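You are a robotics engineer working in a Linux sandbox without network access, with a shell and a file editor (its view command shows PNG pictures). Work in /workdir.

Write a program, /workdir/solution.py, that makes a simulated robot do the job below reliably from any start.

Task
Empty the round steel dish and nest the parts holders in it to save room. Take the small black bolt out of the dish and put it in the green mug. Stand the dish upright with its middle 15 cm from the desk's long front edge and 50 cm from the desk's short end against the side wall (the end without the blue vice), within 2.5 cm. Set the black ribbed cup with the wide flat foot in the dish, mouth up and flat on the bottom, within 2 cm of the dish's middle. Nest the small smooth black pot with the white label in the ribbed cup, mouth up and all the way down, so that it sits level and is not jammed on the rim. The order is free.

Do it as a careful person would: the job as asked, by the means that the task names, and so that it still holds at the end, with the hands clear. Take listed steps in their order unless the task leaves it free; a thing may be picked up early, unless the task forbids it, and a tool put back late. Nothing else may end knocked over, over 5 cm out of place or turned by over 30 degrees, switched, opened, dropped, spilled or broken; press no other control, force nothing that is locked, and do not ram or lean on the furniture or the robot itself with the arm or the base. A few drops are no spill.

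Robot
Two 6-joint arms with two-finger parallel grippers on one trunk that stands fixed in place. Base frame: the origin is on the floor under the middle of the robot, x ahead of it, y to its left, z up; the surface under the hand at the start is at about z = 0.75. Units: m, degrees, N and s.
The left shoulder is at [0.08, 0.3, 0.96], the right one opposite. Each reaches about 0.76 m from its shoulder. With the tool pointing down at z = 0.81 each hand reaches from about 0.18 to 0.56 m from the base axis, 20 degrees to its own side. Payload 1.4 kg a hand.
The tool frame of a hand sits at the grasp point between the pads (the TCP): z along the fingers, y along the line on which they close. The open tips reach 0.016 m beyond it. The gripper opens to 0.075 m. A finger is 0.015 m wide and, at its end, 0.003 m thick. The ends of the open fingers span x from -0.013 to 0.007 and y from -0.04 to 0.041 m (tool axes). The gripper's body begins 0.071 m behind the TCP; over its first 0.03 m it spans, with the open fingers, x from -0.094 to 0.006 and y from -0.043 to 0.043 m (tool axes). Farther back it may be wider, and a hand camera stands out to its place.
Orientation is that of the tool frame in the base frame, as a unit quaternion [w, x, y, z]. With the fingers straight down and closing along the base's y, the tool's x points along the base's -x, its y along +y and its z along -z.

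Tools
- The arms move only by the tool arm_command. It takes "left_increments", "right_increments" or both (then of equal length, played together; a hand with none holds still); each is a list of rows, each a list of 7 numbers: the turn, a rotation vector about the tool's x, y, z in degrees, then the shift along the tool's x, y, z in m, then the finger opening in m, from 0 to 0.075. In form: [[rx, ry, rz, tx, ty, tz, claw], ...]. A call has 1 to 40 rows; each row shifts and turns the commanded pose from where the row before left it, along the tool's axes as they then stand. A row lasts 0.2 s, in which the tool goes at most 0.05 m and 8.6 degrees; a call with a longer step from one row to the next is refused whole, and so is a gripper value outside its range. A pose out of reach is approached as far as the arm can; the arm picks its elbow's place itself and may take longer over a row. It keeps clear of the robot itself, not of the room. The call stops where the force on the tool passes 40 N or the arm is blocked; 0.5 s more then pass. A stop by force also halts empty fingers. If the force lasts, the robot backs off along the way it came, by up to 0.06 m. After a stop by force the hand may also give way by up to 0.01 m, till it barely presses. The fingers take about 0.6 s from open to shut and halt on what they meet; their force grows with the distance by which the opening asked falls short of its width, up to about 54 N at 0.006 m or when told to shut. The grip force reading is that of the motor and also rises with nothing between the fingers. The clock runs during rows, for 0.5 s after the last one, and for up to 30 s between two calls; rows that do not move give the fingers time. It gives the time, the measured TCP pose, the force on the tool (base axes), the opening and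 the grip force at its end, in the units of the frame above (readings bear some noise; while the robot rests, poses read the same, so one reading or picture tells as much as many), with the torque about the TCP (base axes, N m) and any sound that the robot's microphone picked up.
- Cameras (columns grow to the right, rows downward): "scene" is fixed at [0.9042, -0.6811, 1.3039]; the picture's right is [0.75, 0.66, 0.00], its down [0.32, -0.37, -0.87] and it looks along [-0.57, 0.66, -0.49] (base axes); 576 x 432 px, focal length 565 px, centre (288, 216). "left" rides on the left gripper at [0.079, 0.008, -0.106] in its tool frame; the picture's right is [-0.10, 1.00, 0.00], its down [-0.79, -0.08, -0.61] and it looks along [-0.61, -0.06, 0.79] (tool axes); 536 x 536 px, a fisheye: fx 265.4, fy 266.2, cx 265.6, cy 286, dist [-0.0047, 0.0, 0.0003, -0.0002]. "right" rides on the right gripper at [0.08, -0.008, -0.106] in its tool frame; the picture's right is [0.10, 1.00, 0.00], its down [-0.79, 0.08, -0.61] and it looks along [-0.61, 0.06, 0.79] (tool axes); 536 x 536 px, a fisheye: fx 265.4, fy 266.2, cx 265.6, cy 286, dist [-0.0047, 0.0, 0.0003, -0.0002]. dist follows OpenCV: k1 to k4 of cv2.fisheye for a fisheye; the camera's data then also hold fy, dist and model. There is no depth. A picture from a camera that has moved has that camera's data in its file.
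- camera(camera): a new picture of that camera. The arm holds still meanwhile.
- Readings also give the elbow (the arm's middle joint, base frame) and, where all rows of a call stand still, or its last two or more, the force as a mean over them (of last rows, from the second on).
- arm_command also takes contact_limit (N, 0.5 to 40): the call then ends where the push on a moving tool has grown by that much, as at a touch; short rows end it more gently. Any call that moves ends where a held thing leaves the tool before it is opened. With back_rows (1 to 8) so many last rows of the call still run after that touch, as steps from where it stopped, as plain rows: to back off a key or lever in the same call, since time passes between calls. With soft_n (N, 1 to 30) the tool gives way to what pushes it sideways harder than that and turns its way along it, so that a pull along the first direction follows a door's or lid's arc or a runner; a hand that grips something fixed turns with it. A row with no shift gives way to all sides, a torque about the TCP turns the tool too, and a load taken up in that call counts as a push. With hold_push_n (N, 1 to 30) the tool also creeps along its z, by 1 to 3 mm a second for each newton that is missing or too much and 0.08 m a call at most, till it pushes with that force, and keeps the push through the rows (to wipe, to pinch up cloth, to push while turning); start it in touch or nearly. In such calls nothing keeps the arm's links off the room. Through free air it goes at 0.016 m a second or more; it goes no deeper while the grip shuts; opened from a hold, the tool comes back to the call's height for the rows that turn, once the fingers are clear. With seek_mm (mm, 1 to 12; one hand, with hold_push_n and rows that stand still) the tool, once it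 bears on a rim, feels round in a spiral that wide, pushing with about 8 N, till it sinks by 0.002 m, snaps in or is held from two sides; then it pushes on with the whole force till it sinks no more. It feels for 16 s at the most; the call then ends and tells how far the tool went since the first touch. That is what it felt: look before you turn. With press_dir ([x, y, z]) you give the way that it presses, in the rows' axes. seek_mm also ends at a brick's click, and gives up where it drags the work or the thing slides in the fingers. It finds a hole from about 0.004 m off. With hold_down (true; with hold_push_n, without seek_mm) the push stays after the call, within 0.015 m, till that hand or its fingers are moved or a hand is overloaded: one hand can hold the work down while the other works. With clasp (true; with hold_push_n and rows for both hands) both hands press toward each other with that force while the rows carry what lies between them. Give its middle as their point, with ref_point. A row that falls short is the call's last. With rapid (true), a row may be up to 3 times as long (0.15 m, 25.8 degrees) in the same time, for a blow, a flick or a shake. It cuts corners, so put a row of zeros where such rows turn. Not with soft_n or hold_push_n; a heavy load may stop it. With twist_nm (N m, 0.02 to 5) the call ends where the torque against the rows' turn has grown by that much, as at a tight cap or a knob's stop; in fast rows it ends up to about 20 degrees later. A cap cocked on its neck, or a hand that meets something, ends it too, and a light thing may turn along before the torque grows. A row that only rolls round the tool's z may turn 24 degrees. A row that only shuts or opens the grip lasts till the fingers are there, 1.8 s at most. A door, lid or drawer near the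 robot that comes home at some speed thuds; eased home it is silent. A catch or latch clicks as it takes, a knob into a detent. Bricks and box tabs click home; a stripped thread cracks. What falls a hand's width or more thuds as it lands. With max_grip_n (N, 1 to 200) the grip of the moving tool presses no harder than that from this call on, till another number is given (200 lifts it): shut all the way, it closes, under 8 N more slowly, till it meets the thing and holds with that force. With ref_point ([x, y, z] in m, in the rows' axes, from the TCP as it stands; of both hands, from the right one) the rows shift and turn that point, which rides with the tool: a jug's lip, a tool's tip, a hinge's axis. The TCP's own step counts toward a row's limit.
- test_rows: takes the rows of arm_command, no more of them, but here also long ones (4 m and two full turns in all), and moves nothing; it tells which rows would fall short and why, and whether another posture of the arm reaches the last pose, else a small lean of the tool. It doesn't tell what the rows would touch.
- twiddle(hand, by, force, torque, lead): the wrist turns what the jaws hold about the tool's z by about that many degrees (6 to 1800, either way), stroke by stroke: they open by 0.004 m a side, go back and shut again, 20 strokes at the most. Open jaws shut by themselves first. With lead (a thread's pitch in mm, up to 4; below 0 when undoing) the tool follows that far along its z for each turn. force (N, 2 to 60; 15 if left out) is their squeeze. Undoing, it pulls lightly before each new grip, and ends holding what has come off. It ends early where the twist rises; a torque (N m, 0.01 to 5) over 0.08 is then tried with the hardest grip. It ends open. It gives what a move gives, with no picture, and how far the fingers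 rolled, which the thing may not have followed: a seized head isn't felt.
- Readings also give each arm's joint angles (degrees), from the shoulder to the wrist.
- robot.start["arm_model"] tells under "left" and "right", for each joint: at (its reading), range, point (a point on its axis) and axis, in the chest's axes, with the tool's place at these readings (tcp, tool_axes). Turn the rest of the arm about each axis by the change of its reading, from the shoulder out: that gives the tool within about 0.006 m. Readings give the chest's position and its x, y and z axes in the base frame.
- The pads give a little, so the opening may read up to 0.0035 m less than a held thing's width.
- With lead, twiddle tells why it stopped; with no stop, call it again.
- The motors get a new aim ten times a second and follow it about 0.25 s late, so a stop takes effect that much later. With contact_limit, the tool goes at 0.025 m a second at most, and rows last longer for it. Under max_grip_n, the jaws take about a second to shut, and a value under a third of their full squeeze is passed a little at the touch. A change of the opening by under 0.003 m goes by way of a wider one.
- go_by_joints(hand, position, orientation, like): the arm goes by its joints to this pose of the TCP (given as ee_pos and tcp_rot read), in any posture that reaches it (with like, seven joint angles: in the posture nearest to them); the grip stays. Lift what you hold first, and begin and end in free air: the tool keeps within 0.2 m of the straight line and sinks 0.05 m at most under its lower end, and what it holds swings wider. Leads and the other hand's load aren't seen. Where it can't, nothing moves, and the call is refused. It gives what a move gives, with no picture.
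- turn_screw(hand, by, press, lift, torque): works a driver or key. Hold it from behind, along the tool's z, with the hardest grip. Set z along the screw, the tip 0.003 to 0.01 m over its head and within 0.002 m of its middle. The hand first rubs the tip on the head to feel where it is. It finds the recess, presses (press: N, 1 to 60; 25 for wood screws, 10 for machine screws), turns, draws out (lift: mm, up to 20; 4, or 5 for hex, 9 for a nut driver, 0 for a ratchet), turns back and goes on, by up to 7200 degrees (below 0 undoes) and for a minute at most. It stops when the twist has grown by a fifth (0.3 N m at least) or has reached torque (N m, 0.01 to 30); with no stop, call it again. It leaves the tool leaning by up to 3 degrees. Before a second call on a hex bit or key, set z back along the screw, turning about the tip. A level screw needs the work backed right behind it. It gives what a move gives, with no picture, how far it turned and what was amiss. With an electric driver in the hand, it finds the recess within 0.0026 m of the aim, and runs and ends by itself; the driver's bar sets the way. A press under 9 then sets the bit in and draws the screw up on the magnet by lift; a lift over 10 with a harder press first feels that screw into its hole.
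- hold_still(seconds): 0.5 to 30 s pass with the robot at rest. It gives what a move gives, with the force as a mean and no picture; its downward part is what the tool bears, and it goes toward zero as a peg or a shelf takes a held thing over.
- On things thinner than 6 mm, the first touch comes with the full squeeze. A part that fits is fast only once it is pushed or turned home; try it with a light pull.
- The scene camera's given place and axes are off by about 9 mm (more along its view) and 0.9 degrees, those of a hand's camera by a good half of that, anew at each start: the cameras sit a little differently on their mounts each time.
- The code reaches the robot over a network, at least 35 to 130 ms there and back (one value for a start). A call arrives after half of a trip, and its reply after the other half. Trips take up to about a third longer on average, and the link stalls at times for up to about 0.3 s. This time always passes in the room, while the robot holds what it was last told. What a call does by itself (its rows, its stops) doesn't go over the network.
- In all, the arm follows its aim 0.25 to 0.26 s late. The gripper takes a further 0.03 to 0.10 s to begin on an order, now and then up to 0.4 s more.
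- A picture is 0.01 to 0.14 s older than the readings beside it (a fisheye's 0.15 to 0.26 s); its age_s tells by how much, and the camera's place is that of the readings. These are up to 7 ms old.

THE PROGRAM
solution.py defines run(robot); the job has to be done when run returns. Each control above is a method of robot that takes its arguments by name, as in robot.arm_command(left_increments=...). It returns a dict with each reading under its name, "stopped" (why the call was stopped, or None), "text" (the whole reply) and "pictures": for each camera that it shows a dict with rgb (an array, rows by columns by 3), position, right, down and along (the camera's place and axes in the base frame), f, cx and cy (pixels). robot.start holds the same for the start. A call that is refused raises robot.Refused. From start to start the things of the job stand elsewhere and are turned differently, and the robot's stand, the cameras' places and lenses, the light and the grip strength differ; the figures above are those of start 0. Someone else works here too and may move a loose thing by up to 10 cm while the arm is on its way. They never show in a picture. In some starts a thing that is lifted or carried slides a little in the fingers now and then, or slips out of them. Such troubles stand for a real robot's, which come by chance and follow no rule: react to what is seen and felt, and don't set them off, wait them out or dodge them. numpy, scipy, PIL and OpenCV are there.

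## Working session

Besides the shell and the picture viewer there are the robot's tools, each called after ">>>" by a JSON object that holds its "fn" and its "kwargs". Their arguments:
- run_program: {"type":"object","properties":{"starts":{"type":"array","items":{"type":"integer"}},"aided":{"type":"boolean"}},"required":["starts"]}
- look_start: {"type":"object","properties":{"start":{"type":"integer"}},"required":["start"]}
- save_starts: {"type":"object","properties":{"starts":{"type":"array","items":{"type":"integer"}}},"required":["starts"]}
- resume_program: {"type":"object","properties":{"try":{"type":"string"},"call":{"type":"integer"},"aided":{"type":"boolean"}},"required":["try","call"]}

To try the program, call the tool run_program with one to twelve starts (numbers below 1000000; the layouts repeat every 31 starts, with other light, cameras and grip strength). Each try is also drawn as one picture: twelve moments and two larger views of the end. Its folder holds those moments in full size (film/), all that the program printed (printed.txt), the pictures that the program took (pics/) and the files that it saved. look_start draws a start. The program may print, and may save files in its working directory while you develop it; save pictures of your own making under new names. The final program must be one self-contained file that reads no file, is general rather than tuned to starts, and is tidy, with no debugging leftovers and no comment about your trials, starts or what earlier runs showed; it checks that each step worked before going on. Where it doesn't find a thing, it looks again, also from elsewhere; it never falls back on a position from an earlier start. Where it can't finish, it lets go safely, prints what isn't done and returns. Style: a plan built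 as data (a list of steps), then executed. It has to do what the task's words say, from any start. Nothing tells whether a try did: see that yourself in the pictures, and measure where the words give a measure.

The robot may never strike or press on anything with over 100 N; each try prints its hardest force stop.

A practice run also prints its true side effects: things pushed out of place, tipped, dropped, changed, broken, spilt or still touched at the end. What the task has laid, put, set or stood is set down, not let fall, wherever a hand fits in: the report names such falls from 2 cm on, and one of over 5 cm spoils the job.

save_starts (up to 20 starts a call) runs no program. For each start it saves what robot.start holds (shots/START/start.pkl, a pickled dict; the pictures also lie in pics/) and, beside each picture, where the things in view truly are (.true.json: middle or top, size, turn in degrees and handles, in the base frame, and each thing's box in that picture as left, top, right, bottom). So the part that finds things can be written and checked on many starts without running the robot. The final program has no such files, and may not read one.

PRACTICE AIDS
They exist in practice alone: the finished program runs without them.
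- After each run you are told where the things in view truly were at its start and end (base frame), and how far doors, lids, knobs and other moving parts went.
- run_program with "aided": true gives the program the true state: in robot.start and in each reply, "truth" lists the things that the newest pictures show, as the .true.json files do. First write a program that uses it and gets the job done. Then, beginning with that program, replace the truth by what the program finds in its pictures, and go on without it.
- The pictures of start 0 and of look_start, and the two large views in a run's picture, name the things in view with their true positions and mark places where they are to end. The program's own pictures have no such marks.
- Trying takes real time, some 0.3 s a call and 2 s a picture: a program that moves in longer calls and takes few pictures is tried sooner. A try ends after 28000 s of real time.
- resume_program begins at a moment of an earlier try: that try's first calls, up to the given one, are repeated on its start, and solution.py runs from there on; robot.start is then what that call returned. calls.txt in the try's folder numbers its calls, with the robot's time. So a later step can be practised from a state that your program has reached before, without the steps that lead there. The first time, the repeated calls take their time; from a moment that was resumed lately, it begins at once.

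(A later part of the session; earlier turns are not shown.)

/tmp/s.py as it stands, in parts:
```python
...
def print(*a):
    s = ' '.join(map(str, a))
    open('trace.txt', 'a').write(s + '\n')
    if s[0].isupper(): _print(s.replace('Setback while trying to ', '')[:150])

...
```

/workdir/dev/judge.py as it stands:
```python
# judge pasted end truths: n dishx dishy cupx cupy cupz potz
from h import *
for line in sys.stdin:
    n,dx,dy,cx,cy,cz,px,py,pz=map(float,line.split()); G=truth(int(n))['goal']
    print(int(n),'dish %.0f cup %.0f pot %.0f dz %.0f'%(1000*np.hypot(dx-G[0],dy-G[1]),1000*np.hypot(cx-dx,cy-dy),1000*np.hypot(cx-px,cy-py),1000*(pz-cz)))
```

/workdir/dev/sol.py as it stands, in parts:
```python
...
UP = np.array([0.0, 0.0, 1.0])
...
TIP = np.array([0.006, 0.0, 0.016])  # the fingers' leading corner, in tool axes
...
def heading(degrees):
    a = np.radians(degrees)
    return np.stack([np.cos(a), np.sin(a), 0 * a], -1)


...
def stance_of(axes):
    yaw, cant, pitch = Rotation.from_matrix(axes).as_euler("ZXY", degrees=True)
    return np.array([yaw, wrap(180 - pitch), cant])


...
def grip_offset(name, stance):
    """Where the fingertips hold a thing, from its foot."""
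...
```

```bash
cd /workdir; python3 dev/judge.py <<'EOF'
198 .52 .103 .517 .107 .776 .517 .107 .785
199 .52 .098 .518 .102 .776 .518 .102 .785
200 .522 .097 .521 .099 .776 .521 .099 .785
201 .572 .04 .575 .04 .776 .575 .04 .785
202 .523 .097 .532 .1 .776 .532 .1 .785
203 .474 .146 .472 .148 .776 .472 .148 .785
204 .572 .098 .574 .096 .776 .574 .096 .785
205 .52 .098 .514 .102 .776 .514 .102 .785
206 .57 .098 .571 .1 .776 .571 .1 .785
207 .518 .056 .516 .052 .776 .516 .052 .787
208 .473 .049 .474 .05 .776 .474 .05 .785
209 .522 .052 .527 .049 .776 .527 .049 .785
EOF
python3 dev/mugs.py /tmp/out.png runs/066_start*; awk 'NR>1 && ($2-p>3 || $4=="camera") && $1>215 {printf "%s:%s(%.1f) ", $1, substr($4,1,3), $2-p} {p=$2}' runs/066_start207/calls.txt; echo; ls runs/066_start207/pics/*.png | tail -9 | xargs -n1 basename | tr '\n' ' '; cat dev/mugs.py | head -30
```

```text
198 dish 3 cup 5 pot 0 dz 9
199 dish 2 cup 4 pot 0 dz 9
200 dish 4 cup 2 pot 0 dz 9
201 dish 10 cup 3 pot 0 dz 9
202 dish 4 cup 9 pot 0 dz 9
203 dish 6 cup 3 pot 0 dz 9
204 dish 3 cup 3 pot 0 dz 9
205 dish 2 cup 7 pot 0 dz 9
206 dish 2 cup 2 pot 0 dz 9
207 dish 6 cup 4 pot 0 dz 11
208 dish 3 cup 1 pot 0 dz 9
209 dish 3 cup 6 pot 0 dz 9
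216:cam(0.1) 223:cam(0.1) 224:arm(3.2) 233:cam(0.1) 240:cam(0.1) 259:arm(8.7) 261:cam(0.1) 271:cam(0.1) 272:arm(3.8) 275:cam(0.1) 278:cam(0.1) 281:cam(0.1) 282:arm(5.0) 284:arm(3.9) 286:cam(0.1) 290:cam(0.1) 
266_left.png 274_left.png 297_left.png 307_left.png 312_left.png 315_left.png 318_left.png 324_left.png 328_right.png import sys,glob,json,os,cv2,numpy as np
tiles=[]
for d in sys.argv[2:]:
    best=None
    for f in sorted(glob.glob(d+'/pics/*.png'),key=lambda f:int(os.path.basename(f).split('_')[0])):
        if 'scene' in f or os.path.basename(f).startswith('000'): continue
        c=json.load(open(f[:-4]+'.json')); im=cv2.imread(f); b,g,r=np.moveaxis(cv2.GaussianBlur(im,(0,0),1).astype(float),2,0)
        m=(150*(g-np.maximum(r,b))/(g+15)>9)&(g>25)
        n,l,s,cen=cv2.connectedComponentsWithStats(cv2.dilate(m.astype(np.uint8),np.ones((15,15))))
        if n<2: continue
        k=1+s[1:,4].argmax()
        if s[k,4]<1500: continue
        u,v=s[k,0]+s[k,2]/2,s[k,1]+s[k,3]/2
        x,y=(u-c['cx'])/c['f'],(v-c['cy'])/c['fy'];a=np.hypot(x,y)
        ray=np.sin(a)*(x*np.array(c['right'])+y*np.array(c['down']))/a+np.cos(a)*np.array(c['along'])
        ang=np.degrees(np.arccos(-ray[2]))
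        z=c['position'][2]
        if 0.94<z<1.03 and ang<24:
            sc=ang
            if best is None or sc<best[0]+6: best=(sc,f,u,v,im)
    t=np.zeros((320,320,3),np.uint8)
    if best:
        _,f,u,v,im=best
        t=cv2.resize(cv2.getRectSubPix(im,(170,170),(u,v)),(320,320),interpolation=cv2.INTER_CUBIC)
        t=(255*(t/255)**0.7).astype(np.uint8)
        cv2.putText(t,os.path.basename(f)[:-4],(5,310),0,0.5,(0,0,255),1)
    cv2.putText(t,d.split('/')[-1],(5,18),0,0.6,(0,0,255),2)
    tiles.append(t)
while len(tiles)%4: tiles.append(tiles[0]*0)
cv2.imwrite(sys.argv[1],np.vstack([np.hstack(tiles[i:i+4]) for i in range(0,len(tiles),4)]))
```

View /tmp/out.png

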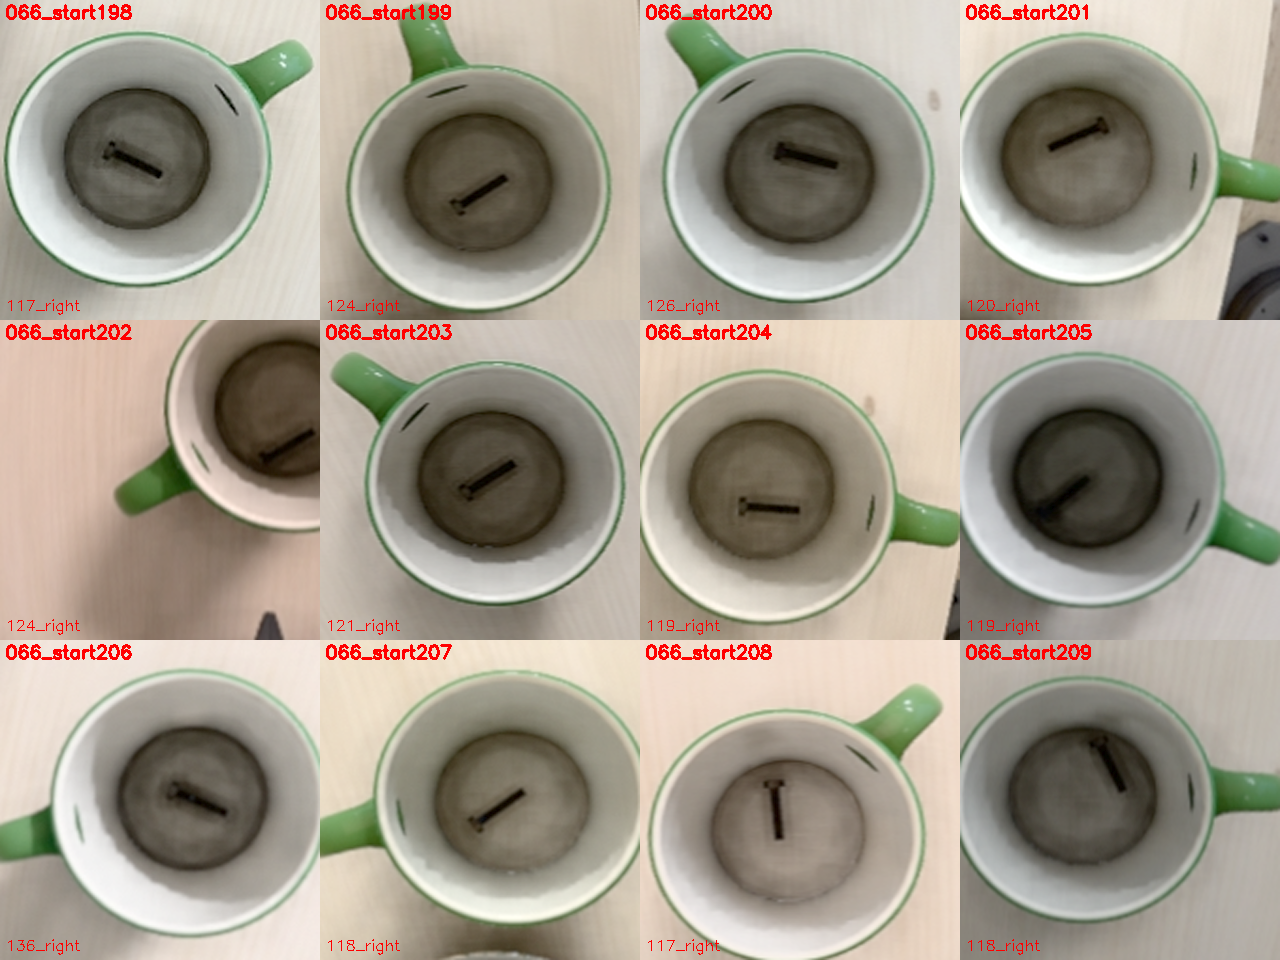

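```bash
cd /workdir; cat dev/sol.py > solution.py; cat >> solution.py <<'EOF'


def show(tag, r):
    T = {t['name']: t for t in r.get('truth', [])}
    print(tag, r.get('left_ee_pos'), r.get('left_wrist_force'), *[(T[n]['foot_top_z'], T[n]['tilt'], T[n]['centre'][:2]) for n in ('ribbed end cap', 'small black pot') if n in T])
def run(robot):
    show('start', robot.start)
    q = robot.start['left_tcp_rot']; axes = Rotation.from_quat([*q[1:], q[0]]).as_matrix()
    st = stance_of(axes); ref = (TIP + (-grip_offset('pot', st)) @ axes).tolist()
    swing = heading(st[0]) @ axes * 3
    rows = [[*(sign * swing).tolist(), 0, 0, 0, 0] for sign in (1, 1, -1, -1, -1, -1, 1, 1) * 5]
    down = (-UP * 0.004) @ axes
    show('rock', robot.arm_command(left_increments=rows, ref_point=ref))
    for i in range(2):
        show('push', robot.arm_command(left_increments=[[0, 0, 0, *down.tolist(), 0]]))
    show('rock', robot.arm_command(left_increments=rows, ref_point=ref))
    show('open', robot.arm_command(left_increments=[[0, 0, 0, 0, 0, 0, 0.075]] * 3))
    show('cam', robot.camera(camera='left'))
EOF
```

```text
(no output)
```

>>> {"fn": "resume_program", "kwargs": {"try": "066_start207", "call": 260, "aided": true}}

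```text
start 207: the program ran to its end; ended at 319 s after 6 calls; force stops 0; side effects: none; picture: runs/067_start207/film.png
truly, at the start (base frame, m): short five-millimetre bolt middle [0.51, -0.141, 0.767], turned -90.0 degrees; mug middle [0.486, -0.264, 0.797], turned -6.0 degrees; steel parts dish middle [0.51, -0.13, 0.771], turned -90.0 degrees; desk front strip top [0.495, -0.6, 0.75], turned -90.0 degrees; ribbed end cap middle [0.6, 0.338, 0.762], turned -79.0 degrees; small black pot middle [0.418, 0.191, 0.767], turned -68.0 degrees; medium eight-millimetre bolt middle [0.658, 0.173, 0.755], turned -80.0 degrees; long eight-millimetre bolt middle [0.651, 0.463, 0.755], turned -100.0 degrees; short eight-millimetre bolt middle [0.716, 0.449, 0.755], turned -60.0 degrees; vented controller lid middle [0.709, -0.122, 0.784], turned -61.0 degrees; cross screwdriver middle [0.665, -0.55, 0.765], turned -82.0 degrees; black controller box middle [0.716, -0.119, 0.766], turned -69.0 degrees; chalk stub middle [0.769, 0.488, 0.755], turned -66.0 degrees
truly, at the end (base frame, m): mug middle [0.486, -0.264, 0.797], turned -7.0 degrees; steel parts dish middle [0.518, 0.056, 0.771], turned -66.0 degrees; desk front strip top [0.495, -0.6, 0.75], turned -90.0 degrees; ribbed end cap middle [0.518, 0.052, 0.776], turned -116.0 degrees; small black pot middle [0.518, 0.052, 0.785], turned -64.0 degrees; medium eight-millimetre bolt middle [0.658, 0.173, 0.755], turned -80.0 degrees; controller power button middle [0.678, -0.09, 0.768], slid to -0.0 (shut 0.0, open 0.002); vented controller lid middle [0.709, -0.122, 0.784], turned -61.0 degrees; black controller box middle [0.716, -0.119, 0.766], turned -69.0 degrees; long six-millimetre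 bolt middle [0.795, 0.063, 0.754], turned 110.0 degrees; black controller box cord middle [0.817, 0.128, 0.764]; short six-millimetre bolt middle [0.839, 0.052, 0.754], turned 60.0 degrees; six-millimetre nut middle [0.86, 0.085, 0.752], turned -73.0 degrees; long eight-millimetre bolt middle [0.651, 0.463, 0.755], turned -100.0 degrees
truly, parts that move: controller power button slides from 0 (shut) to 2 (open) mm: -0 at the start, -0 to -0 on the way, -0 at the end
start [0.5099, 0.0533, 0.812] [4.3, -1.2, 2.7] ([0.764, 0.788], 0, [0.516, 0.052]) ([0.769, 0.805], 2, [0.516, 0.052])
rock [0.5082, 0.0554, 0.8109] [5.5, -2.5, 2.7] ([0.764, 0.788], 0, [0.514, 0.054]) ([0.768, 0.803], 1, [0.514, 0.054])
push [0.5083, 0.0553, 0.8106] [5.4, -2.2, 5.4] ([0.764, 0.788], 0, [0.514, 0.054]) ([0.768, 0.803], 1, [0.514, 0.054])
push [0.5084, 0.0547, 0.8099] [4.0, -1.0, 6.2] ([0.764, 0.788], 0, [0.514, 0.054]) ([0.768, 0.803], 1, [0.514, 0.053])
rock [0.5118, 0.0538, 0.8103] [4.1, -1.4, 4.6] ([0.764, 0.788], 0, [0.517, 0.052]) ([0.768, 0.803], 1, [0.517, 0.052])
open [0.506, 0.0588, 0.8003] [-2.0, 1.6, 1.1] ([0.764, 0.788], 0, [0.518, 0.052]) ([0.768, 0.803], 0, [0.518, 0.052])
cam None None ([0.764, 0.788], 0, [0.518, 0.052]) ([0.768, 0.803], 0, [0.518, 0.052])
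```

```bash
cd /workdir; cp dev/sol.py solution.py; md5sum solution.py
```

```text
d99d0a9eb92b31a0979179f00292e831  solution.py
```

```bash
cd /workdir; md5sum solution.py dev/cand_066.py
```

```text
d99d0a9eb92b31a0979179f00292e831  solution.py
d99d0a9eb92b31a0979179f00292e831  dev/cand_066.py
```

>>> {"fn": "run_program", "kwargs": {"starts": [210,211,212,213,214,215,216,217,218,219,220,221]}}

```text
start 210: the program ran to its end; ended at 357 s after 307 calls; force stops 0; side effects: none; picture: runs/068_start210/film.png
truly, at the start (base frame, m): short five-millimetre bolt middle [0.56, -0.091, 0.767], turned -90.0 degrees; mug middle [0.478, -0.281, 0.797], turned 111.0 degrees; steel parts dish middle [0.56, -0.08, 0.771], turned -90.0 degrees; desk front strip top [0.545, -0.55, 0.75], turned -90.0 degrees; ribbed end cap middle [0.603, 0.321, 0.762], turned -143.0 degrees; small black pot middle [0.501, 0.35, 0.767], turned 141.0 degrees; medium eight-millimetre bolt middle [0.708, 0.223, 0.755], turned -80.0 degrees; cross screwdriver middle [0.715, -0.5, 0.765], turned -82.0 degrees; long eight-millimetre bolt middle [0.701, 0.513, 0.755], turned -100.0 degrees; short eight-millimetre bolt middle [0.766, 0.499, 0.755], turned -60.0 degrees; vented controller lid middle [0.759, -0.072, 0.784], turned -61.0 degrees; black controller box middle [0.766, -0.069, 0.766], turned -69.0 degrees
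truly, at the end (base frame, m): mug middle [0.478, -0.282, 0.797], turned 110.0 degrees; steel parts dish middle [0.574, 0.099, 0.771], turned -74.0 degrees; desk front strip top [0.545, -0.55, 0.75], turned -90.0 degrees; ribbed end cap middle [0.574, 0.103, 0.776], turned -147.0 degrees; small black pot middle [0.574, 0.103, 0.785], turned 110.0 degrees
truly, parts that move: controller power button slides from 0 (shut) to 2 (open) mm: -0 at the start, -0 to -0 on the way, -0 at the end
Setback while trying to set the ribbed cup in the dish: the cup is not where it was
All done.

start 211: the program ran to its end; ended at 468 s after 345 calls; force stops 0; side effects: none; picture: runs/068_start211/film.png
truly, at the start (base frame, m): short five-millimetre bolt middle [0.51, -0.091, 0.767], turned -90.0 degrees; mug middle [0.536, -0.239, 0.797], turned 9.0 degrees; steel parts dish middle [0.51, -0.08, 0.771], turned -90.0 degrees; desk front strip top [0.495, -0.55, 0.75], turned -90.0 degrees; ribbed end cap middle [0.584, 0.399, 0.762], turned 81.0 degrees; small black pot middle [0.443, 0.32, 0.767], turned 105.0 degrees; medium eight-millimetre bolt middle [0.658, 0.223, 0.755], turned -80.0 degrees; cross screwdriver middle [0.665, -0.5, 0.765], turned -82.0 degrees; long eight-millimetre bolt middle [0.651, 0.513, 0.755], turned -100.0 degrees; short eight-millimetre bolt middle [0.716, 0.499, 0.755], turned -60.0 degrees; vented controller lid middle [0.709, -0.072, 0.784], turned -61.0 degrees; black controller box middle [0.716, -0.069, 0.766], turned -69.0 degrees
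truly, at the end (base frame, m): mug middle [0.536, -0.239, 0.797], turned 9.0 degrees; steel parts dish middle [0.522, 0.104, 0.771], turned -71.0 degrees; desk front strip top [0.495, -0.55, 0.75], turned -90.0 degrees; ribbed end cap middle [0.534, 0.098, 0.776], turned 42.0 degrees; small black pot middle [0.534, 0.098, 0.785], turned 68.0 degrees
truly, parts that move: controller power button slides from 0 (shut) to 2 (open) mm: -0 at the start, -0 to -0 on the way, -0 at the end
Setback while trying to nest the pot in the cup: the pot is not where it was
All done.

start 212: the program ran to its end; ended at 350 s after 281 calls; force stops 0; side effects: none; picture: runs/068_start212/film.png
truly, at the start (base frame, m): short five-millimetre bolt middle [0.46, -0.091, 0.767], turned -90.0 degrees; mug middle [0.387, -0.261, 0.797], turned -109.0 degrees; steel parts dish middle [0.46, -0.08, 0.771], turned -90.0 degrees; desk front strip top [0.445, -0.55, 0.75], turned -90.0 degrees; ribbed end cap middle [0.476, 0.37, 0.762], turned -14.0 degrees; small black pot middle [0.425, 0.267, 0.767], turned 160.0 degrees; cross screwdriver middle [0.615, -0.5, 0.765], turned -82.0 degrees; vented controller lid middle [0.659, -0.072, 0.784], turned -61.0 degrees; black controller box middle [0.666, -0.069, 0.766], turned -69.0 degrees; yellow bolt middle [0.615, -0.64, 0.768], turned -78.0 degrees; yellow nut middle [0.615, -0.64, 0.764], turned -78.0 degrees
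truly, at the end (base frame, m): mug middle [0.387, -0.261, 0.797], turned -109.0 degrees; steel parts dish middle [0.477, 0.098, 0.771], turned -76.0 degrees; desk front strip top [0.445, -0.55, 0.75], turned -90.0 degrees; ribbed end cap middle [0.474, 0.103, 0.776], turned -65.0 degrees; small black pot middle [0.474, 0.103, 0.785], turned 141.0 degrees; medium eight-millimetre bolt middle [0.608, 0.223, 0.755], turned -80.0 degrees; cross screwdriver middle [0.615, -0.5, 0.765], turned -82.0 degrees; long eight-millimetre bolt middle [0.601, 0.513, 0.755], turned -100.0 degrees
truly, parts that move: controller power button slides from 0 (shut) to 2 (open) mm: -0 at the start, -0 to -0 on the way, -0 at the end
All done.

start 213: the program ran to its end; ended at 333 s after 282 calls; force stops 0; side effects: none; picture: runs/068_start213/film.png
truly, at the start (base frame, m): short five-millimetre bolt middle [0.56, -0.041, 0.767], turned -90.0 degrees; mug middle [0.51, -0.272, 0.797], turned -155.0 degrees; steel parts dish middle [0.56, -0.03, 0.771], turned -90.0 degrees; desk front strip top [0.545, -0.5, 0.75], turned -90.0 degrees; ribbed end cap middle [0.537, 0.385, 0.762], turned -100.0 degrees; small black pot middle [0.448, 0.292, 0.767], turned 4.0 degrees; medium eight-millimetre bolt middle [0.708, 0.273, 0.755], turned -80.0 degrees; cross screwdriver middle [0.715, -0.45, 0.765], turned -82.0 degrees; long eight-millimetre bolt middle [0.701, 0.563, 0.755], turned -100.0 degrees; yellow bolt middle [0.715, -0.59, 0.768], turned -78.0 degrees; yellow nut middle [0.715, -0.59, 0.764], turned -78.0 degrees
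truly, at the end (base frame, m): mug middle [0.51, -0.272, 0.797], turned -155.0 degrees; steel parts dish middle [0.571, 0.149, 0.771], turned -73.0 degrees; desk front strip top [0.545, -0.5, 0.75], turned -90.0 degrees; ribbed end cap middle [0.568, 0.151, 0.776], turned -119.0 degrees; small black pot middle [0.568, 0.151, 0.785], turned -16.0 degrees
truly, parts that move: controller power button slides from 0 (shut) to 2 (open) mm: -0 at the start, -0 to -0 on the way, -0 at the end
All done.

start 214: the program ran to its end; ended at 626 s after 469 calls; force stops 0; side effects: none; picture: runs/068_start214/film.png
truly, at the start (base frame, m): short five-millimetre bolt middle [0.51, -0.091, 0.767], turned -90.0 degrees; mug middle [0.502, -0.346, 0.797], turned 53.0 degrees; steel parts dish middle [0.51, -0.08, 0.771], turned -90.0 degrees; desk front strip top [0.495, -0.55, 0.75], turned -90.0 degrees; ribbed end cap middle [0.523, 0.32, 0.762], turned -152.0 degrees; small black pot middle [0.546, 0.223, 0.767], turned 99.0 degrees; medium eight-millimetre bolt middle [0.658, 0.223, 0.755], turned -80.0 degrees; cross screwdriver middle [0.665, -0.5, 0.765], turned -82.0 degrees; long eight-millimetre bolt middle [0.651, 0.513, 0.755], turned -100.0 degrees; short eight-millimetre bolt middle [0.716, 0.499, 0.755], turned -60.0 degrees; vented controller lid middle [0.709, -0.072, 0.784], turned -61.0 degrees; black controller box middle [0.716, -0.069, 0.766], turned -69.0 degrees; yellow bolt middle [0.665, -0.64, 0.768], turned -78.0 degrees; yellow nut middle [0.665, -0.64, 0.764], turned -78.0 degrees
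truly, at the end (base frame, m): mug middle [0.501, -0.346, 0.797], turned 53.0 degrees; steel parts dish middle [0.517, 0.1, 0.771], turned -71.0 degrees; desk front strip top [0.495, -0.55, 0.75], turned -90.0 degrees; ribbed end cap middle [0.527, 0.096, 0.776], turned 175.0 degrees; small black pot middle [0.527, 0.096, 0.785], turned 47.0 degrees
truly, parts that move: controller power button slides from 0 (shut) to 2 (open) mm: -0 at the start, -0 to -0 on the way, -0 at the end
All done.

start 215: the program ran to its end; ended at 368 s after 297 calls; force stops 0; side effects: none; picture: runs/068_start215/film.png
truly, at the start (base frame, m): short five-millimetre bolt middle [0.46, -0.041, 0.767], turned -90.0 degrees; mug middle [0.4, -0.264, 0.797], turned -74.0 degrees; steel parts dish middle [0.46, -0.03, 0.771], turned -90.0 degrees; desk front strip top [0.445, -0.5, 0.75], turned -90.0 degrees; ribbed end cap middle [0.391, 0.402, 0.762], turned -31.0 degrees; small black pot middle [0.414, 0.308, 0.767], turned -81.0 degrees; cross screwdriver middle [0.615, -0.45, 0.765], turned -82.0 degrees; yellow bolt middle [0.615, -0.59, 0.768], turned -78.0 degrees; yellow nut middle [0.615, -0.59, 0.764], turned -78.0 degrees; vented controller lid middle [0.659, -0.022, 0.784], turned -61.0 degrees; black controller box middle [0.666, -0.019, 0.766], turned -69.0 degrees; medium spanner middle [0.73, -0.52, 0.754], turned -28.0 degrees; big silver bolt middle [0.65, -0.65, 0.771], turned -78.0 degrees; big silver nut middle [0.65, -0.65, 0.765], turned -78.0 degrees; medium eight-millimetre bolt middle [0.608, 0.273, 0.755], turned -80.0 degrees
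truly, at the end (base frame, m): mug middle [0.4, -0.264, 0.797], turned -74.0 degrees; steel parts dish middle [0.476, 0.149, 0.771], turned -64.0 degrees; desk front strip top [0.445, -0.5, 0.75], turned -90.0 degrees; ribbed end cap middle [0.479, 0.151, 0.776], turned -62.0 degrees; small black pot middle [0.479, 0.151, 0.785], turned -113.0 degrees; medium eight-millimetre bolt middle [0.608, 0.273, 0.755], turned -80.0 degrees; cross screwdriver middle [0.615, -0.45, 0.765], turned -82.0 degrees
truly, parts that move: controller power button slides from 0 (shut) to 2 (open) mm: -0 at the start, -0 to -0 on the way, -0 at the end
All done.

start 216: the program ran to its end; ended at 299 s after 273 calls; force stops 0; side effects: none; picture: runs/068_start216/film.png
truly, at the start (base frame, m): short five-millimetre bolt middle [0.51, -0.091, 0.767], turned -90.0 degrees; mug middle [0.423, -0.256, 0.797], turned -115.0 degrees; steel parts dish middle [0.51, -0.08, 0.771], turned -90.0 degrees; desk front strip top [0.495, -0.55, 0.75], turned -90.0 degrees; ribbed end cap middle [0.503, 0.322, 0.762], turned -176.0 degrees; small black pot middle [0.482, 0.232, 0.767], turned 124.0 degrees; cross screwdriver middle [0.665, -0.5, 0.765], turned -82.0 degrees; vented controller lid middle [0.709, -0.072, 0.784], turned -61.0 degrees; black controller box middle [0.716, -0.069, 0.766], turned -69.0 degrees
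truly, at the end (base frame, m): mug middle [0.513, -0.259, 0.797], turned -110.0 degrees; steel parts dish middle [0.518, 0.1, 0.771], turned -71.0 degrees; desk front strip top [0.495, -0.55, 0.75], turned -90.0 degrees; ribbed end cap middle [0.519, 0.1, 0.776], turned 139.0 degrees; small black pot middle [0.519, 0.1, 0.785], turned 113.0 degrees
truly, parts that move: controller power button slides from 0 (shut) to 2 (open) mm: -0 at the start, -0 to -0 on the way, -0 at the end
All done.

start 217: the program ran to its end; ended at 329 s after 274 calls; force stops 0; side effects: none; picture: runs/068_start217/film.png
truly, at the start (base frame, m): short five-millimetre bolt middle [0.51, -0.091, 0.767], turned -90.0 degrees; mug middle [0.502, -0.349, 0.797], turned -79.0 degrees; steel parts dish middle [0.51, -0.08, 0.771], turned -90.0 degrees; desk front strip top [0.495, -0.55, 0.75], turned -90.0 degrees; ribbed end cap middle [0.563, 0.26, 0.762], turned 111.0 degrees; small black pot middle [0.405, 0.206, 0.767], turned -80.0 degrees; cross screwdriver middle [0.665, -0.5, 0.765], turned -82.0 degrees; vented controller lid middle [0.709, -0.072, 0.784], turned -61.0 degrees; black controller box middle [0.716, -0.069, 0.766], turned -69.0 degrees; yellow bolt middle [0.665, -0.64, 0.768], turned -78.0 degrees; yellow nut middle [0.665, -0.64, 0.764], turned -78.0 degrees
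truly, at the end (base frame, m): mug middle [0.502, -0.349, 0.797], turned -79.0 degrees; steel parts dish middle [0.518, 0.098, 0.771], turned -71.0 degrees; desk front strip top [0.495, -0.55, 0.75], turned -90.0 degrees; ribbed end cap middle [0.519, 0.097, 0.776], turned 90.0 degrees; small black pot middle [0.519, 0.097, 0.785], turned -90.0 degrees
truly, parts that move: controller power button slides from 0 (shut) to 2 (open) mm: -0 at the start, -0 to -0 on the way, -0 at the end
All done.

start 218: the program ran to its end; ended at 413 s after 349 calls; force stops 0; side effects: none; picture: runs/068_start218/film.png
truly, at the start (base frame, m): short five-millimetre bolt middle [0.51, -0.091, 0.767], turned -90.0 degrees; mug middle [0.521, -0.288, 0.797], turned -106.0 degrees; steel parts dish middle [0.51, -0.08, 0.771], turned -90.0 degrees; desk front strip top [0.495, -0.55, 0.75], turned -90.0 degrees; ribbed end cap middle [0.566, 0.252, 0.762], turned 51.0 degrees; small black pot middle [0.435, 0.286, 0.767], turned 64.0 degrees; medium eight-millimetre bolt middle [0.658, 0.223, 0.755], turned -80.0 degrees; cross screwdriver middle [0.665, -0.5, 0.765], turned -82.0 degrees; long eight-millimetre bolt middle [0.651, 0.513, 0.755], turned -100.0 degrees; short eight-millimetre bolt middle [0.716, 0.499, 0.755], turned -60.0 degrees; vented controller lid middle [0.709, -0.072, 0.784], turned -61.0 degrees; black controller box middle [0.716, -0.069, 0.766], turned -69.0 degrees; yellow bolt middle [0.665, -0.64, 0.768], turned -78.0 degrees; yellow nut middle [0.665, -0.64, 0.764], turned -78.0 degrees
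truly, at the end (base frame, m): mug middle [0.521, -0.288, 0.797], turned -106.0 degrees; steel parts dish middle [0.522, 0.101, 0.771], turned -75.0 degrees; desk front strip top [0.495, -0.55, 0.75], turned -90.0 degrees; ribbed end cap middle [0.529, 0.102, 0.776], turned 28.0 degrees; small black pot middle [0.529, 0.102, 0.785], turned 28.0 degrees
truly, parts that move: controller power button slides from 0 (shut) to 2 (open) mm: -0 at the start, -0 to -0 on the way, -0 at the end
All done.

start 219: the program ran to its end; ended at 304 s after 276 calls; force stops 0; side effects: none; picture: runs/068_start219/film.png
truly, at the start (base frame, m): short five-millimetre bolt middle [0.51, -0.091, 0.767], turned -90.0 degrees; mug middle [0.533, -0.375, 0.797], turned 139.0 degrees; steel parts dish middle [0.51, -0.08, 0.771], turned -90.0 degrees; desk front strip top [0.495, -0.55, 0.75], turned -90.0 degrees; ribbed end cap middle [0.596, 0.266, 0.762], turned -5.0 degrees; small black pot middle [0.452, 0.251, 0.767], turned 91.0 degrees; medium eight-millimetre bolt middle [0.658, 0.223, 0.755], turned -80.0 degrees; cross screwdriver middle [0.665, -0.5, 0.765], turned -82.0 degrees; long eight-millimetre bolt middle [0.651, 0.513, 0.755], turned -100.0 degrees; short eight-millimetre bolt middle [0.716, 0.499, 0.755], turned -60.0 degrees; vented controller lid middle [0.709, -0.072, 0.784], turned -61.0 degrees; black controller box middle [0.716, -0.069, 0.766], turned -69.0 degrees; yellow bolt middle [0.665, -0.64, 0.768], turned -78.0 degrees; yellow nut middle [0.665, -0.64, 0.764], turned -78.0 degrees
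truly, at the end (base frame, m): mug middle [0.533, -0.375, 0.797], turned 140.0 degrees; steel parts dish middle [0.518, 0.101, 0.771], turned -70.0 degrees; desk front strip top [0.495, -0.55, 0.75], turned -90.0 degrees; ribbed end cap middle [0.517, 0.1, 0.776], turned -31.0 degrees; small black pot middle [0.517, 0.1, 0.785], turned 72.0 degrees
truly, parts that move: controller power button slides from 0 (shut) to 2 (open) mm: -0 at the start, -0 to -0 on the way, -0 at the end
All done.

start 220: the program ran to its end; ended at 326 s after 293 calls; force stops 0; side effects: none; picture: runs/068_start220/film.png
truly, at the start (base frame, m): short five-millimetre bolt middle [0.56, -0.041, 0.767], turned -90.0 degrees; mug middle [0.476, -0.192, 0.797], turned 126.0 degrees; steel parts dish middle [0.56, -0.03, 0.771], turned -90.0 degrees; desk front strip top [0.545, -0.5, 0.75], turned -90.0 degrees; ribbed end cap middle [0.599, 0.308, 0.762], turned -113.0 degrees; small black pot middle [0.476, 0.397, 0.767], turned 121.0 degrees; cross screwdriver middle [0.715, -0.45, 0.765], turned -82.0 degrees; yellow bolt middle [0.715, -0.59, 0.768], turned -78.0 degrees
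truly, at the end (base frame, m): mug middle [0.476, -0.192, 0.797], turned 126.0 degrees; steel parts dish middle [0.572, 0.154, 0.771], turned -73.0 degrees; desk front strip top [0.545, -0.5, 0.75], turned -90.0 degrees; ribbed end cap middle [0.574, 0.156, 0.776], turned -141.0 degrees; small black pot middle [0.574, 0.156, 0.785], turned 90.0 degrees
truly, parts that move: controller power button slides from 0 (shut) to 2 (open) mm: -0 at the start, -0 to -0 on the way, -0 at the end
All done.

start 221: the program ran to its end; ended at 357 s after 302 calls; force stops 0; side effects: none; picture: runs/068_start221/film.png
truly, at the start (base frame, m): short five-millimetre bolt middle [0.261, -0.39, 0.767], turned -135.0 degrees; mug middle [0.038, -0.511, 0.797], turned 95.0 degrees; steel parts dish middle [0.269, -0.382, 0.771], turned -135.0 degrees; ribbed end cap middle [0.651, -0.089, 0.762], turned 102.0 degrees; small black pot middle [0.535, -0.028, 0.767], turned 178.0 degrees; controller power button middle [0.416, -0.472, 0.768], slid to -0.0 (shut 0.0, open 0.002); medium eight-millimetre bolt middle [0.587, -0.273, 0.755], turned -125.0 degrees; vented controller lid middle [0.415, -0.517, 0.784], turned -106.0 degrees; black controller box middle [0.422, -0.52, 0.766], turned -114.0 degrees; long six-millimetre bolt middle [0.607, -0.448, 0.754], turned 65.0 degrees; black controller box cord middle [0.668, -0.417, 0.764]; short six-millimetre bolt middle [0.63, -0.486, 0.754], turned 15.0 degrees; controller plug middle [0.826, -0.402, 0.88], turned -135.0 degrees
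truly, at the end (base frame, m): mug middle [0.038, -0.511, 0.797], turned 95.0 degrees; steel parts dish middle [0.409, -0.256, 0.771], turned -100.0 degrees; ribbed end cap middle [0.41, -0.258, 0.776], turned 82.0 degrees; small black pot middle [0.41, -0.258, 0.785], turned 159.0 degrees; vented controller lid middle [0.415, -0.517, 0.784], turned -106.0 degrees; black controller box middle [0.422, -0.52, 0.766], turned -114.0 degrees; medium eight-millimetre bolt middle [0.587, -0.273, 0.755], turned -125.0 degrees; long six-millimetre bolt middle [0.607, -0.448, 0.754], turned 65.0 degrees; short six-millimetre bolt middle [0.63, -0.486, 0.754], turned 15.0 degrees
truly, parts that move: controller power button slides from 0 (shut) to 2 (open) mm: -0 at the start, -0 to -0 on the way, -0 at the end
Setback while trying to survey the desk: the cup was not seen
Setback while trying to set the ribbed cup in the dish: the cup is not where it was
All done.
```

```bash
cd /workdir; python3 dev/judge.py <<'EOF'
210 .574 .099 .574 .103 .776 .574 .103 .785
211 .522 .104 .534 .098 .776 .534 .098 .785
212 .477 .098 .474 .103 .776 .474 .103 .785
213 .571 .149 .568 .151 .776 .568 .151 .785
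214 .517 .1 .527 .096 .776 .527 .096 .785
215 .476 .149 .479 .151 .776 .479 .151 .785
216 .518 .1 .519 .1 .776 .519 .1 .785
217 .518 .098 .519 .097 .776 .519 .097 .785
218 .522 .101 .529 .102 .776 .529 .102 .785
219 .518 .101 .517 .1 .776 .517 .1 .785
220 .572 .154 .574 .156 .776 .574 .156 .785
221 .409 -.256 .41 -.258 .776 .41 -.258 .785
EOF
python3 dev/mugs.py /tmp/out.png runs/068_start*; awk 'NR>1 && ($2-p>3.5) && $1>200 {printf "%s:%s(%.1f) ", $1, substr($4,1,3), $2-p} {p=$2}' runs/068_start214/calls.txt; echo; ls runs/068_start216/pics/*.png | xargs -n1 basename | tr '\n' ' '; ls runs/068_start216/film
```

```text
210 dish 4 cup 4 pot 0 dz 9
211 dish 4 cup 13 pot 0 dz 9
212 dish 7 cup 6 pot 0 dz 9
213 dish 1 cup 4 pot 0 dz 9
214 dish 3 cup 11 pot 0 dz 9
215 dish 6 cup 4 pot 0 dz 9
216 dish 2 cup 1 pot 0 dz 9
217 dish 3 cup 1 pot 0 dz 9
218 dish 2 cup 7 pot 0 dz 9
219 dish 2 cup 1 pot 0 dz 9
220 dish 4 cup 3 pot 0 dz 9
221 dish 8 cup 2 pot 0 dz 9
206:arm(4.6) 248:arm(3.8) 253:arm(3.9) 258:arm(3.8) 262:arm(4.0) 293:arm(3.8) 299:arm(3.8) 304:arm(3.9) 308:arm(3.8) 341:arm(8.6) 344:arm(8.9) 353:hol(20.6) 366:arm(8.7) 369:arm(9.3) 378:hol(20.6) 406:arm(3.8) 414:arm(8.6) 417:arm(9.0) 422:hol(20.6) 432:arm(8.6) 446:arm(5.4) 458:arm(5.4) 460:arm(3.6) 
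000_left.png 000_right.png 000_scene.png 003_left.png 007_left.png 010_left.png 017_right.png 021_right.png 024_right.png 028_right.png 037_right.png 043_right.png 053_right.png 081_right.png 088_right.png 115_right.png 120_right.png 131_left.png 138_left.png 169_left.png 174_left.png 182_left.png 194_left.png 199_left.png 224_left.png 227_left.png 236_left.png 248_left.png 253_left.png 273_left.png 283_left.png 288_left.png 292_left.png 296_left.png 301_left.png 305_right.png 00_0s.png
01_19s.png
02_47s.png
03_64s.png
04_81s.png
05_96s.png
06_123s.png
07_145s.png
08_171s.png
09_203s.png
10_256s.png
11_299s.png
```

View /tmp/out.png

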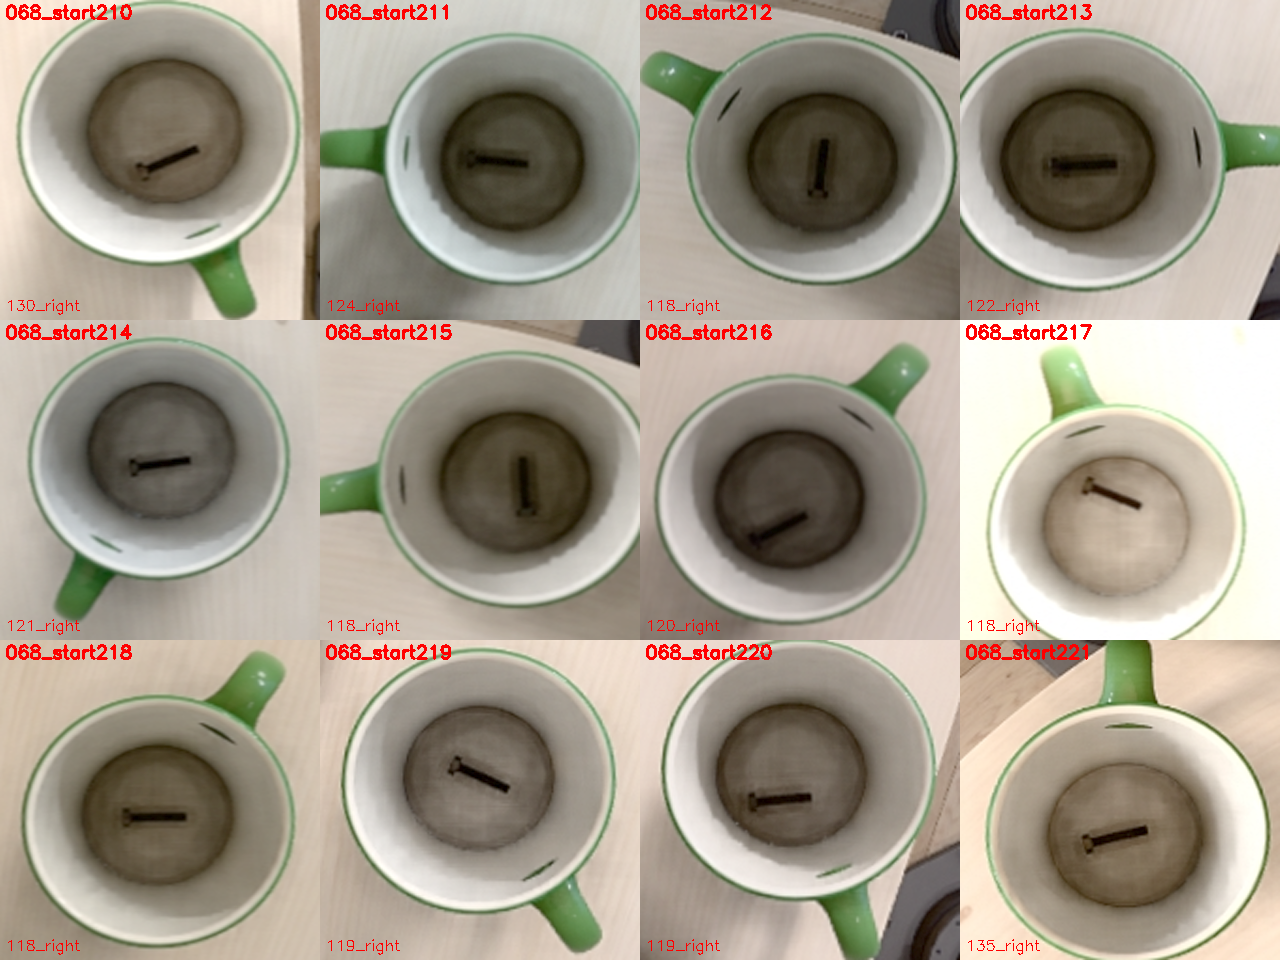

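View /workdir/runs/068_start216/film.png

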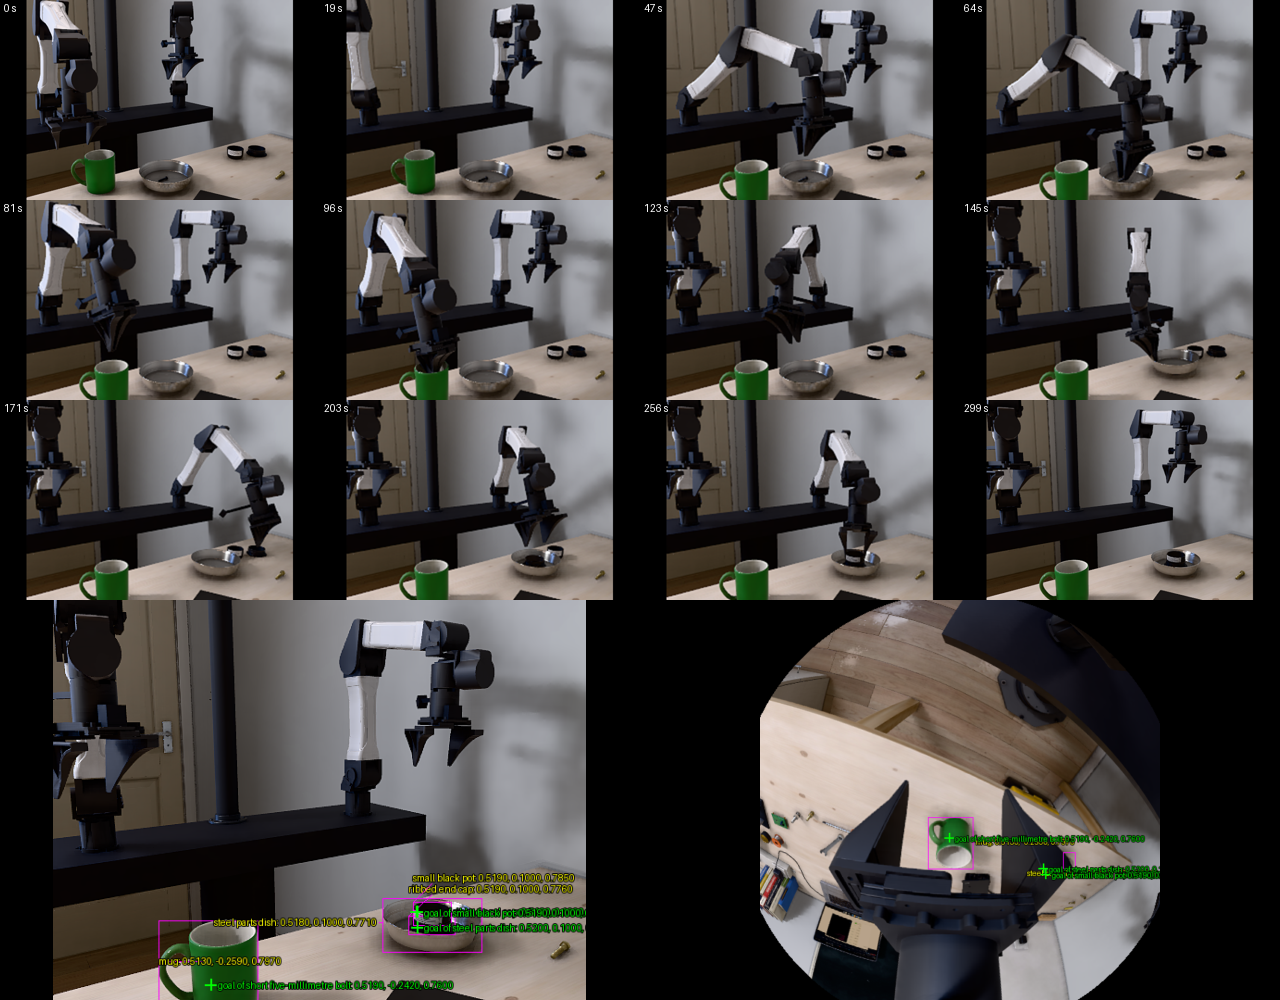

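View /workdir/runs/068_start214/film.png

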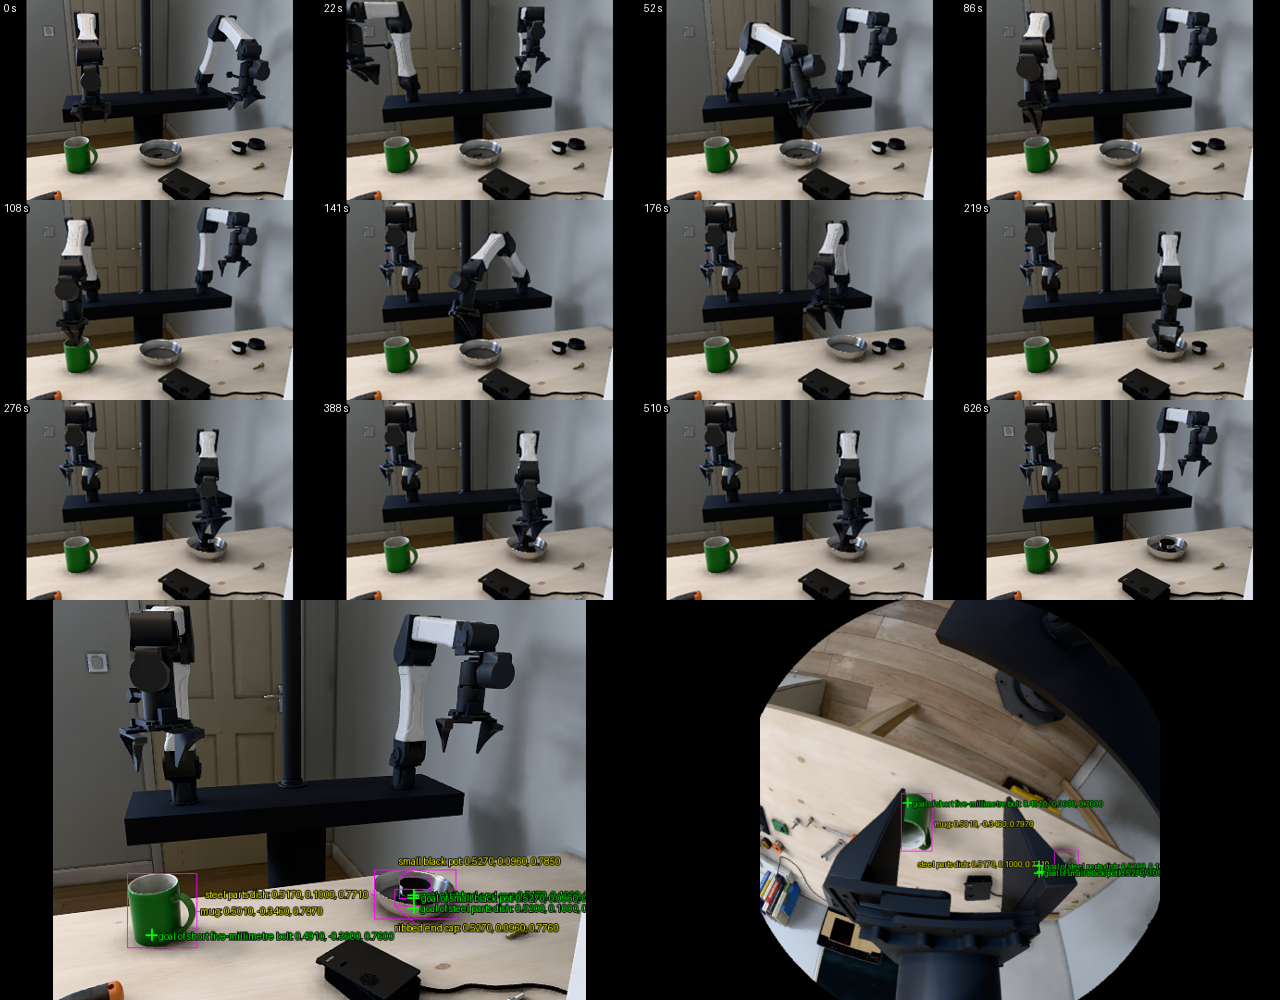

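```bash
cd /workdir && md5sum solution.py dev/cand_066.py && python3 -m py_compile solution.py && echo compiles && wc -l solution.py && grep -nE "open\(|truth|imwrite|np\.save|pickle|\.json|np\.load" solution.py; grep -nE "^(import|from) " solution.py; grep -niE "start [0-9]+|trial|earlier run|debug" solution.py
```

```text
d99d0a9eb92b31a0979179f00292e831  solution.py
d99d0a9eb92b31a0979179f00292e831  dev/cand_066.py
compiles
1546 solution.py
9:from collections import Counter, namedtuple
10:from copy import copy
11:from itertools import product
13:import cv2
14:import numpy as np
15:from scipy.ndimage import gaussian_filter1d, maximum_filter1d
16:from scipy.optimize import least_squares
17:from scipy.signal import fftconvolve, find_peaks
18:from scipy.spatial.transform import Rotation
```

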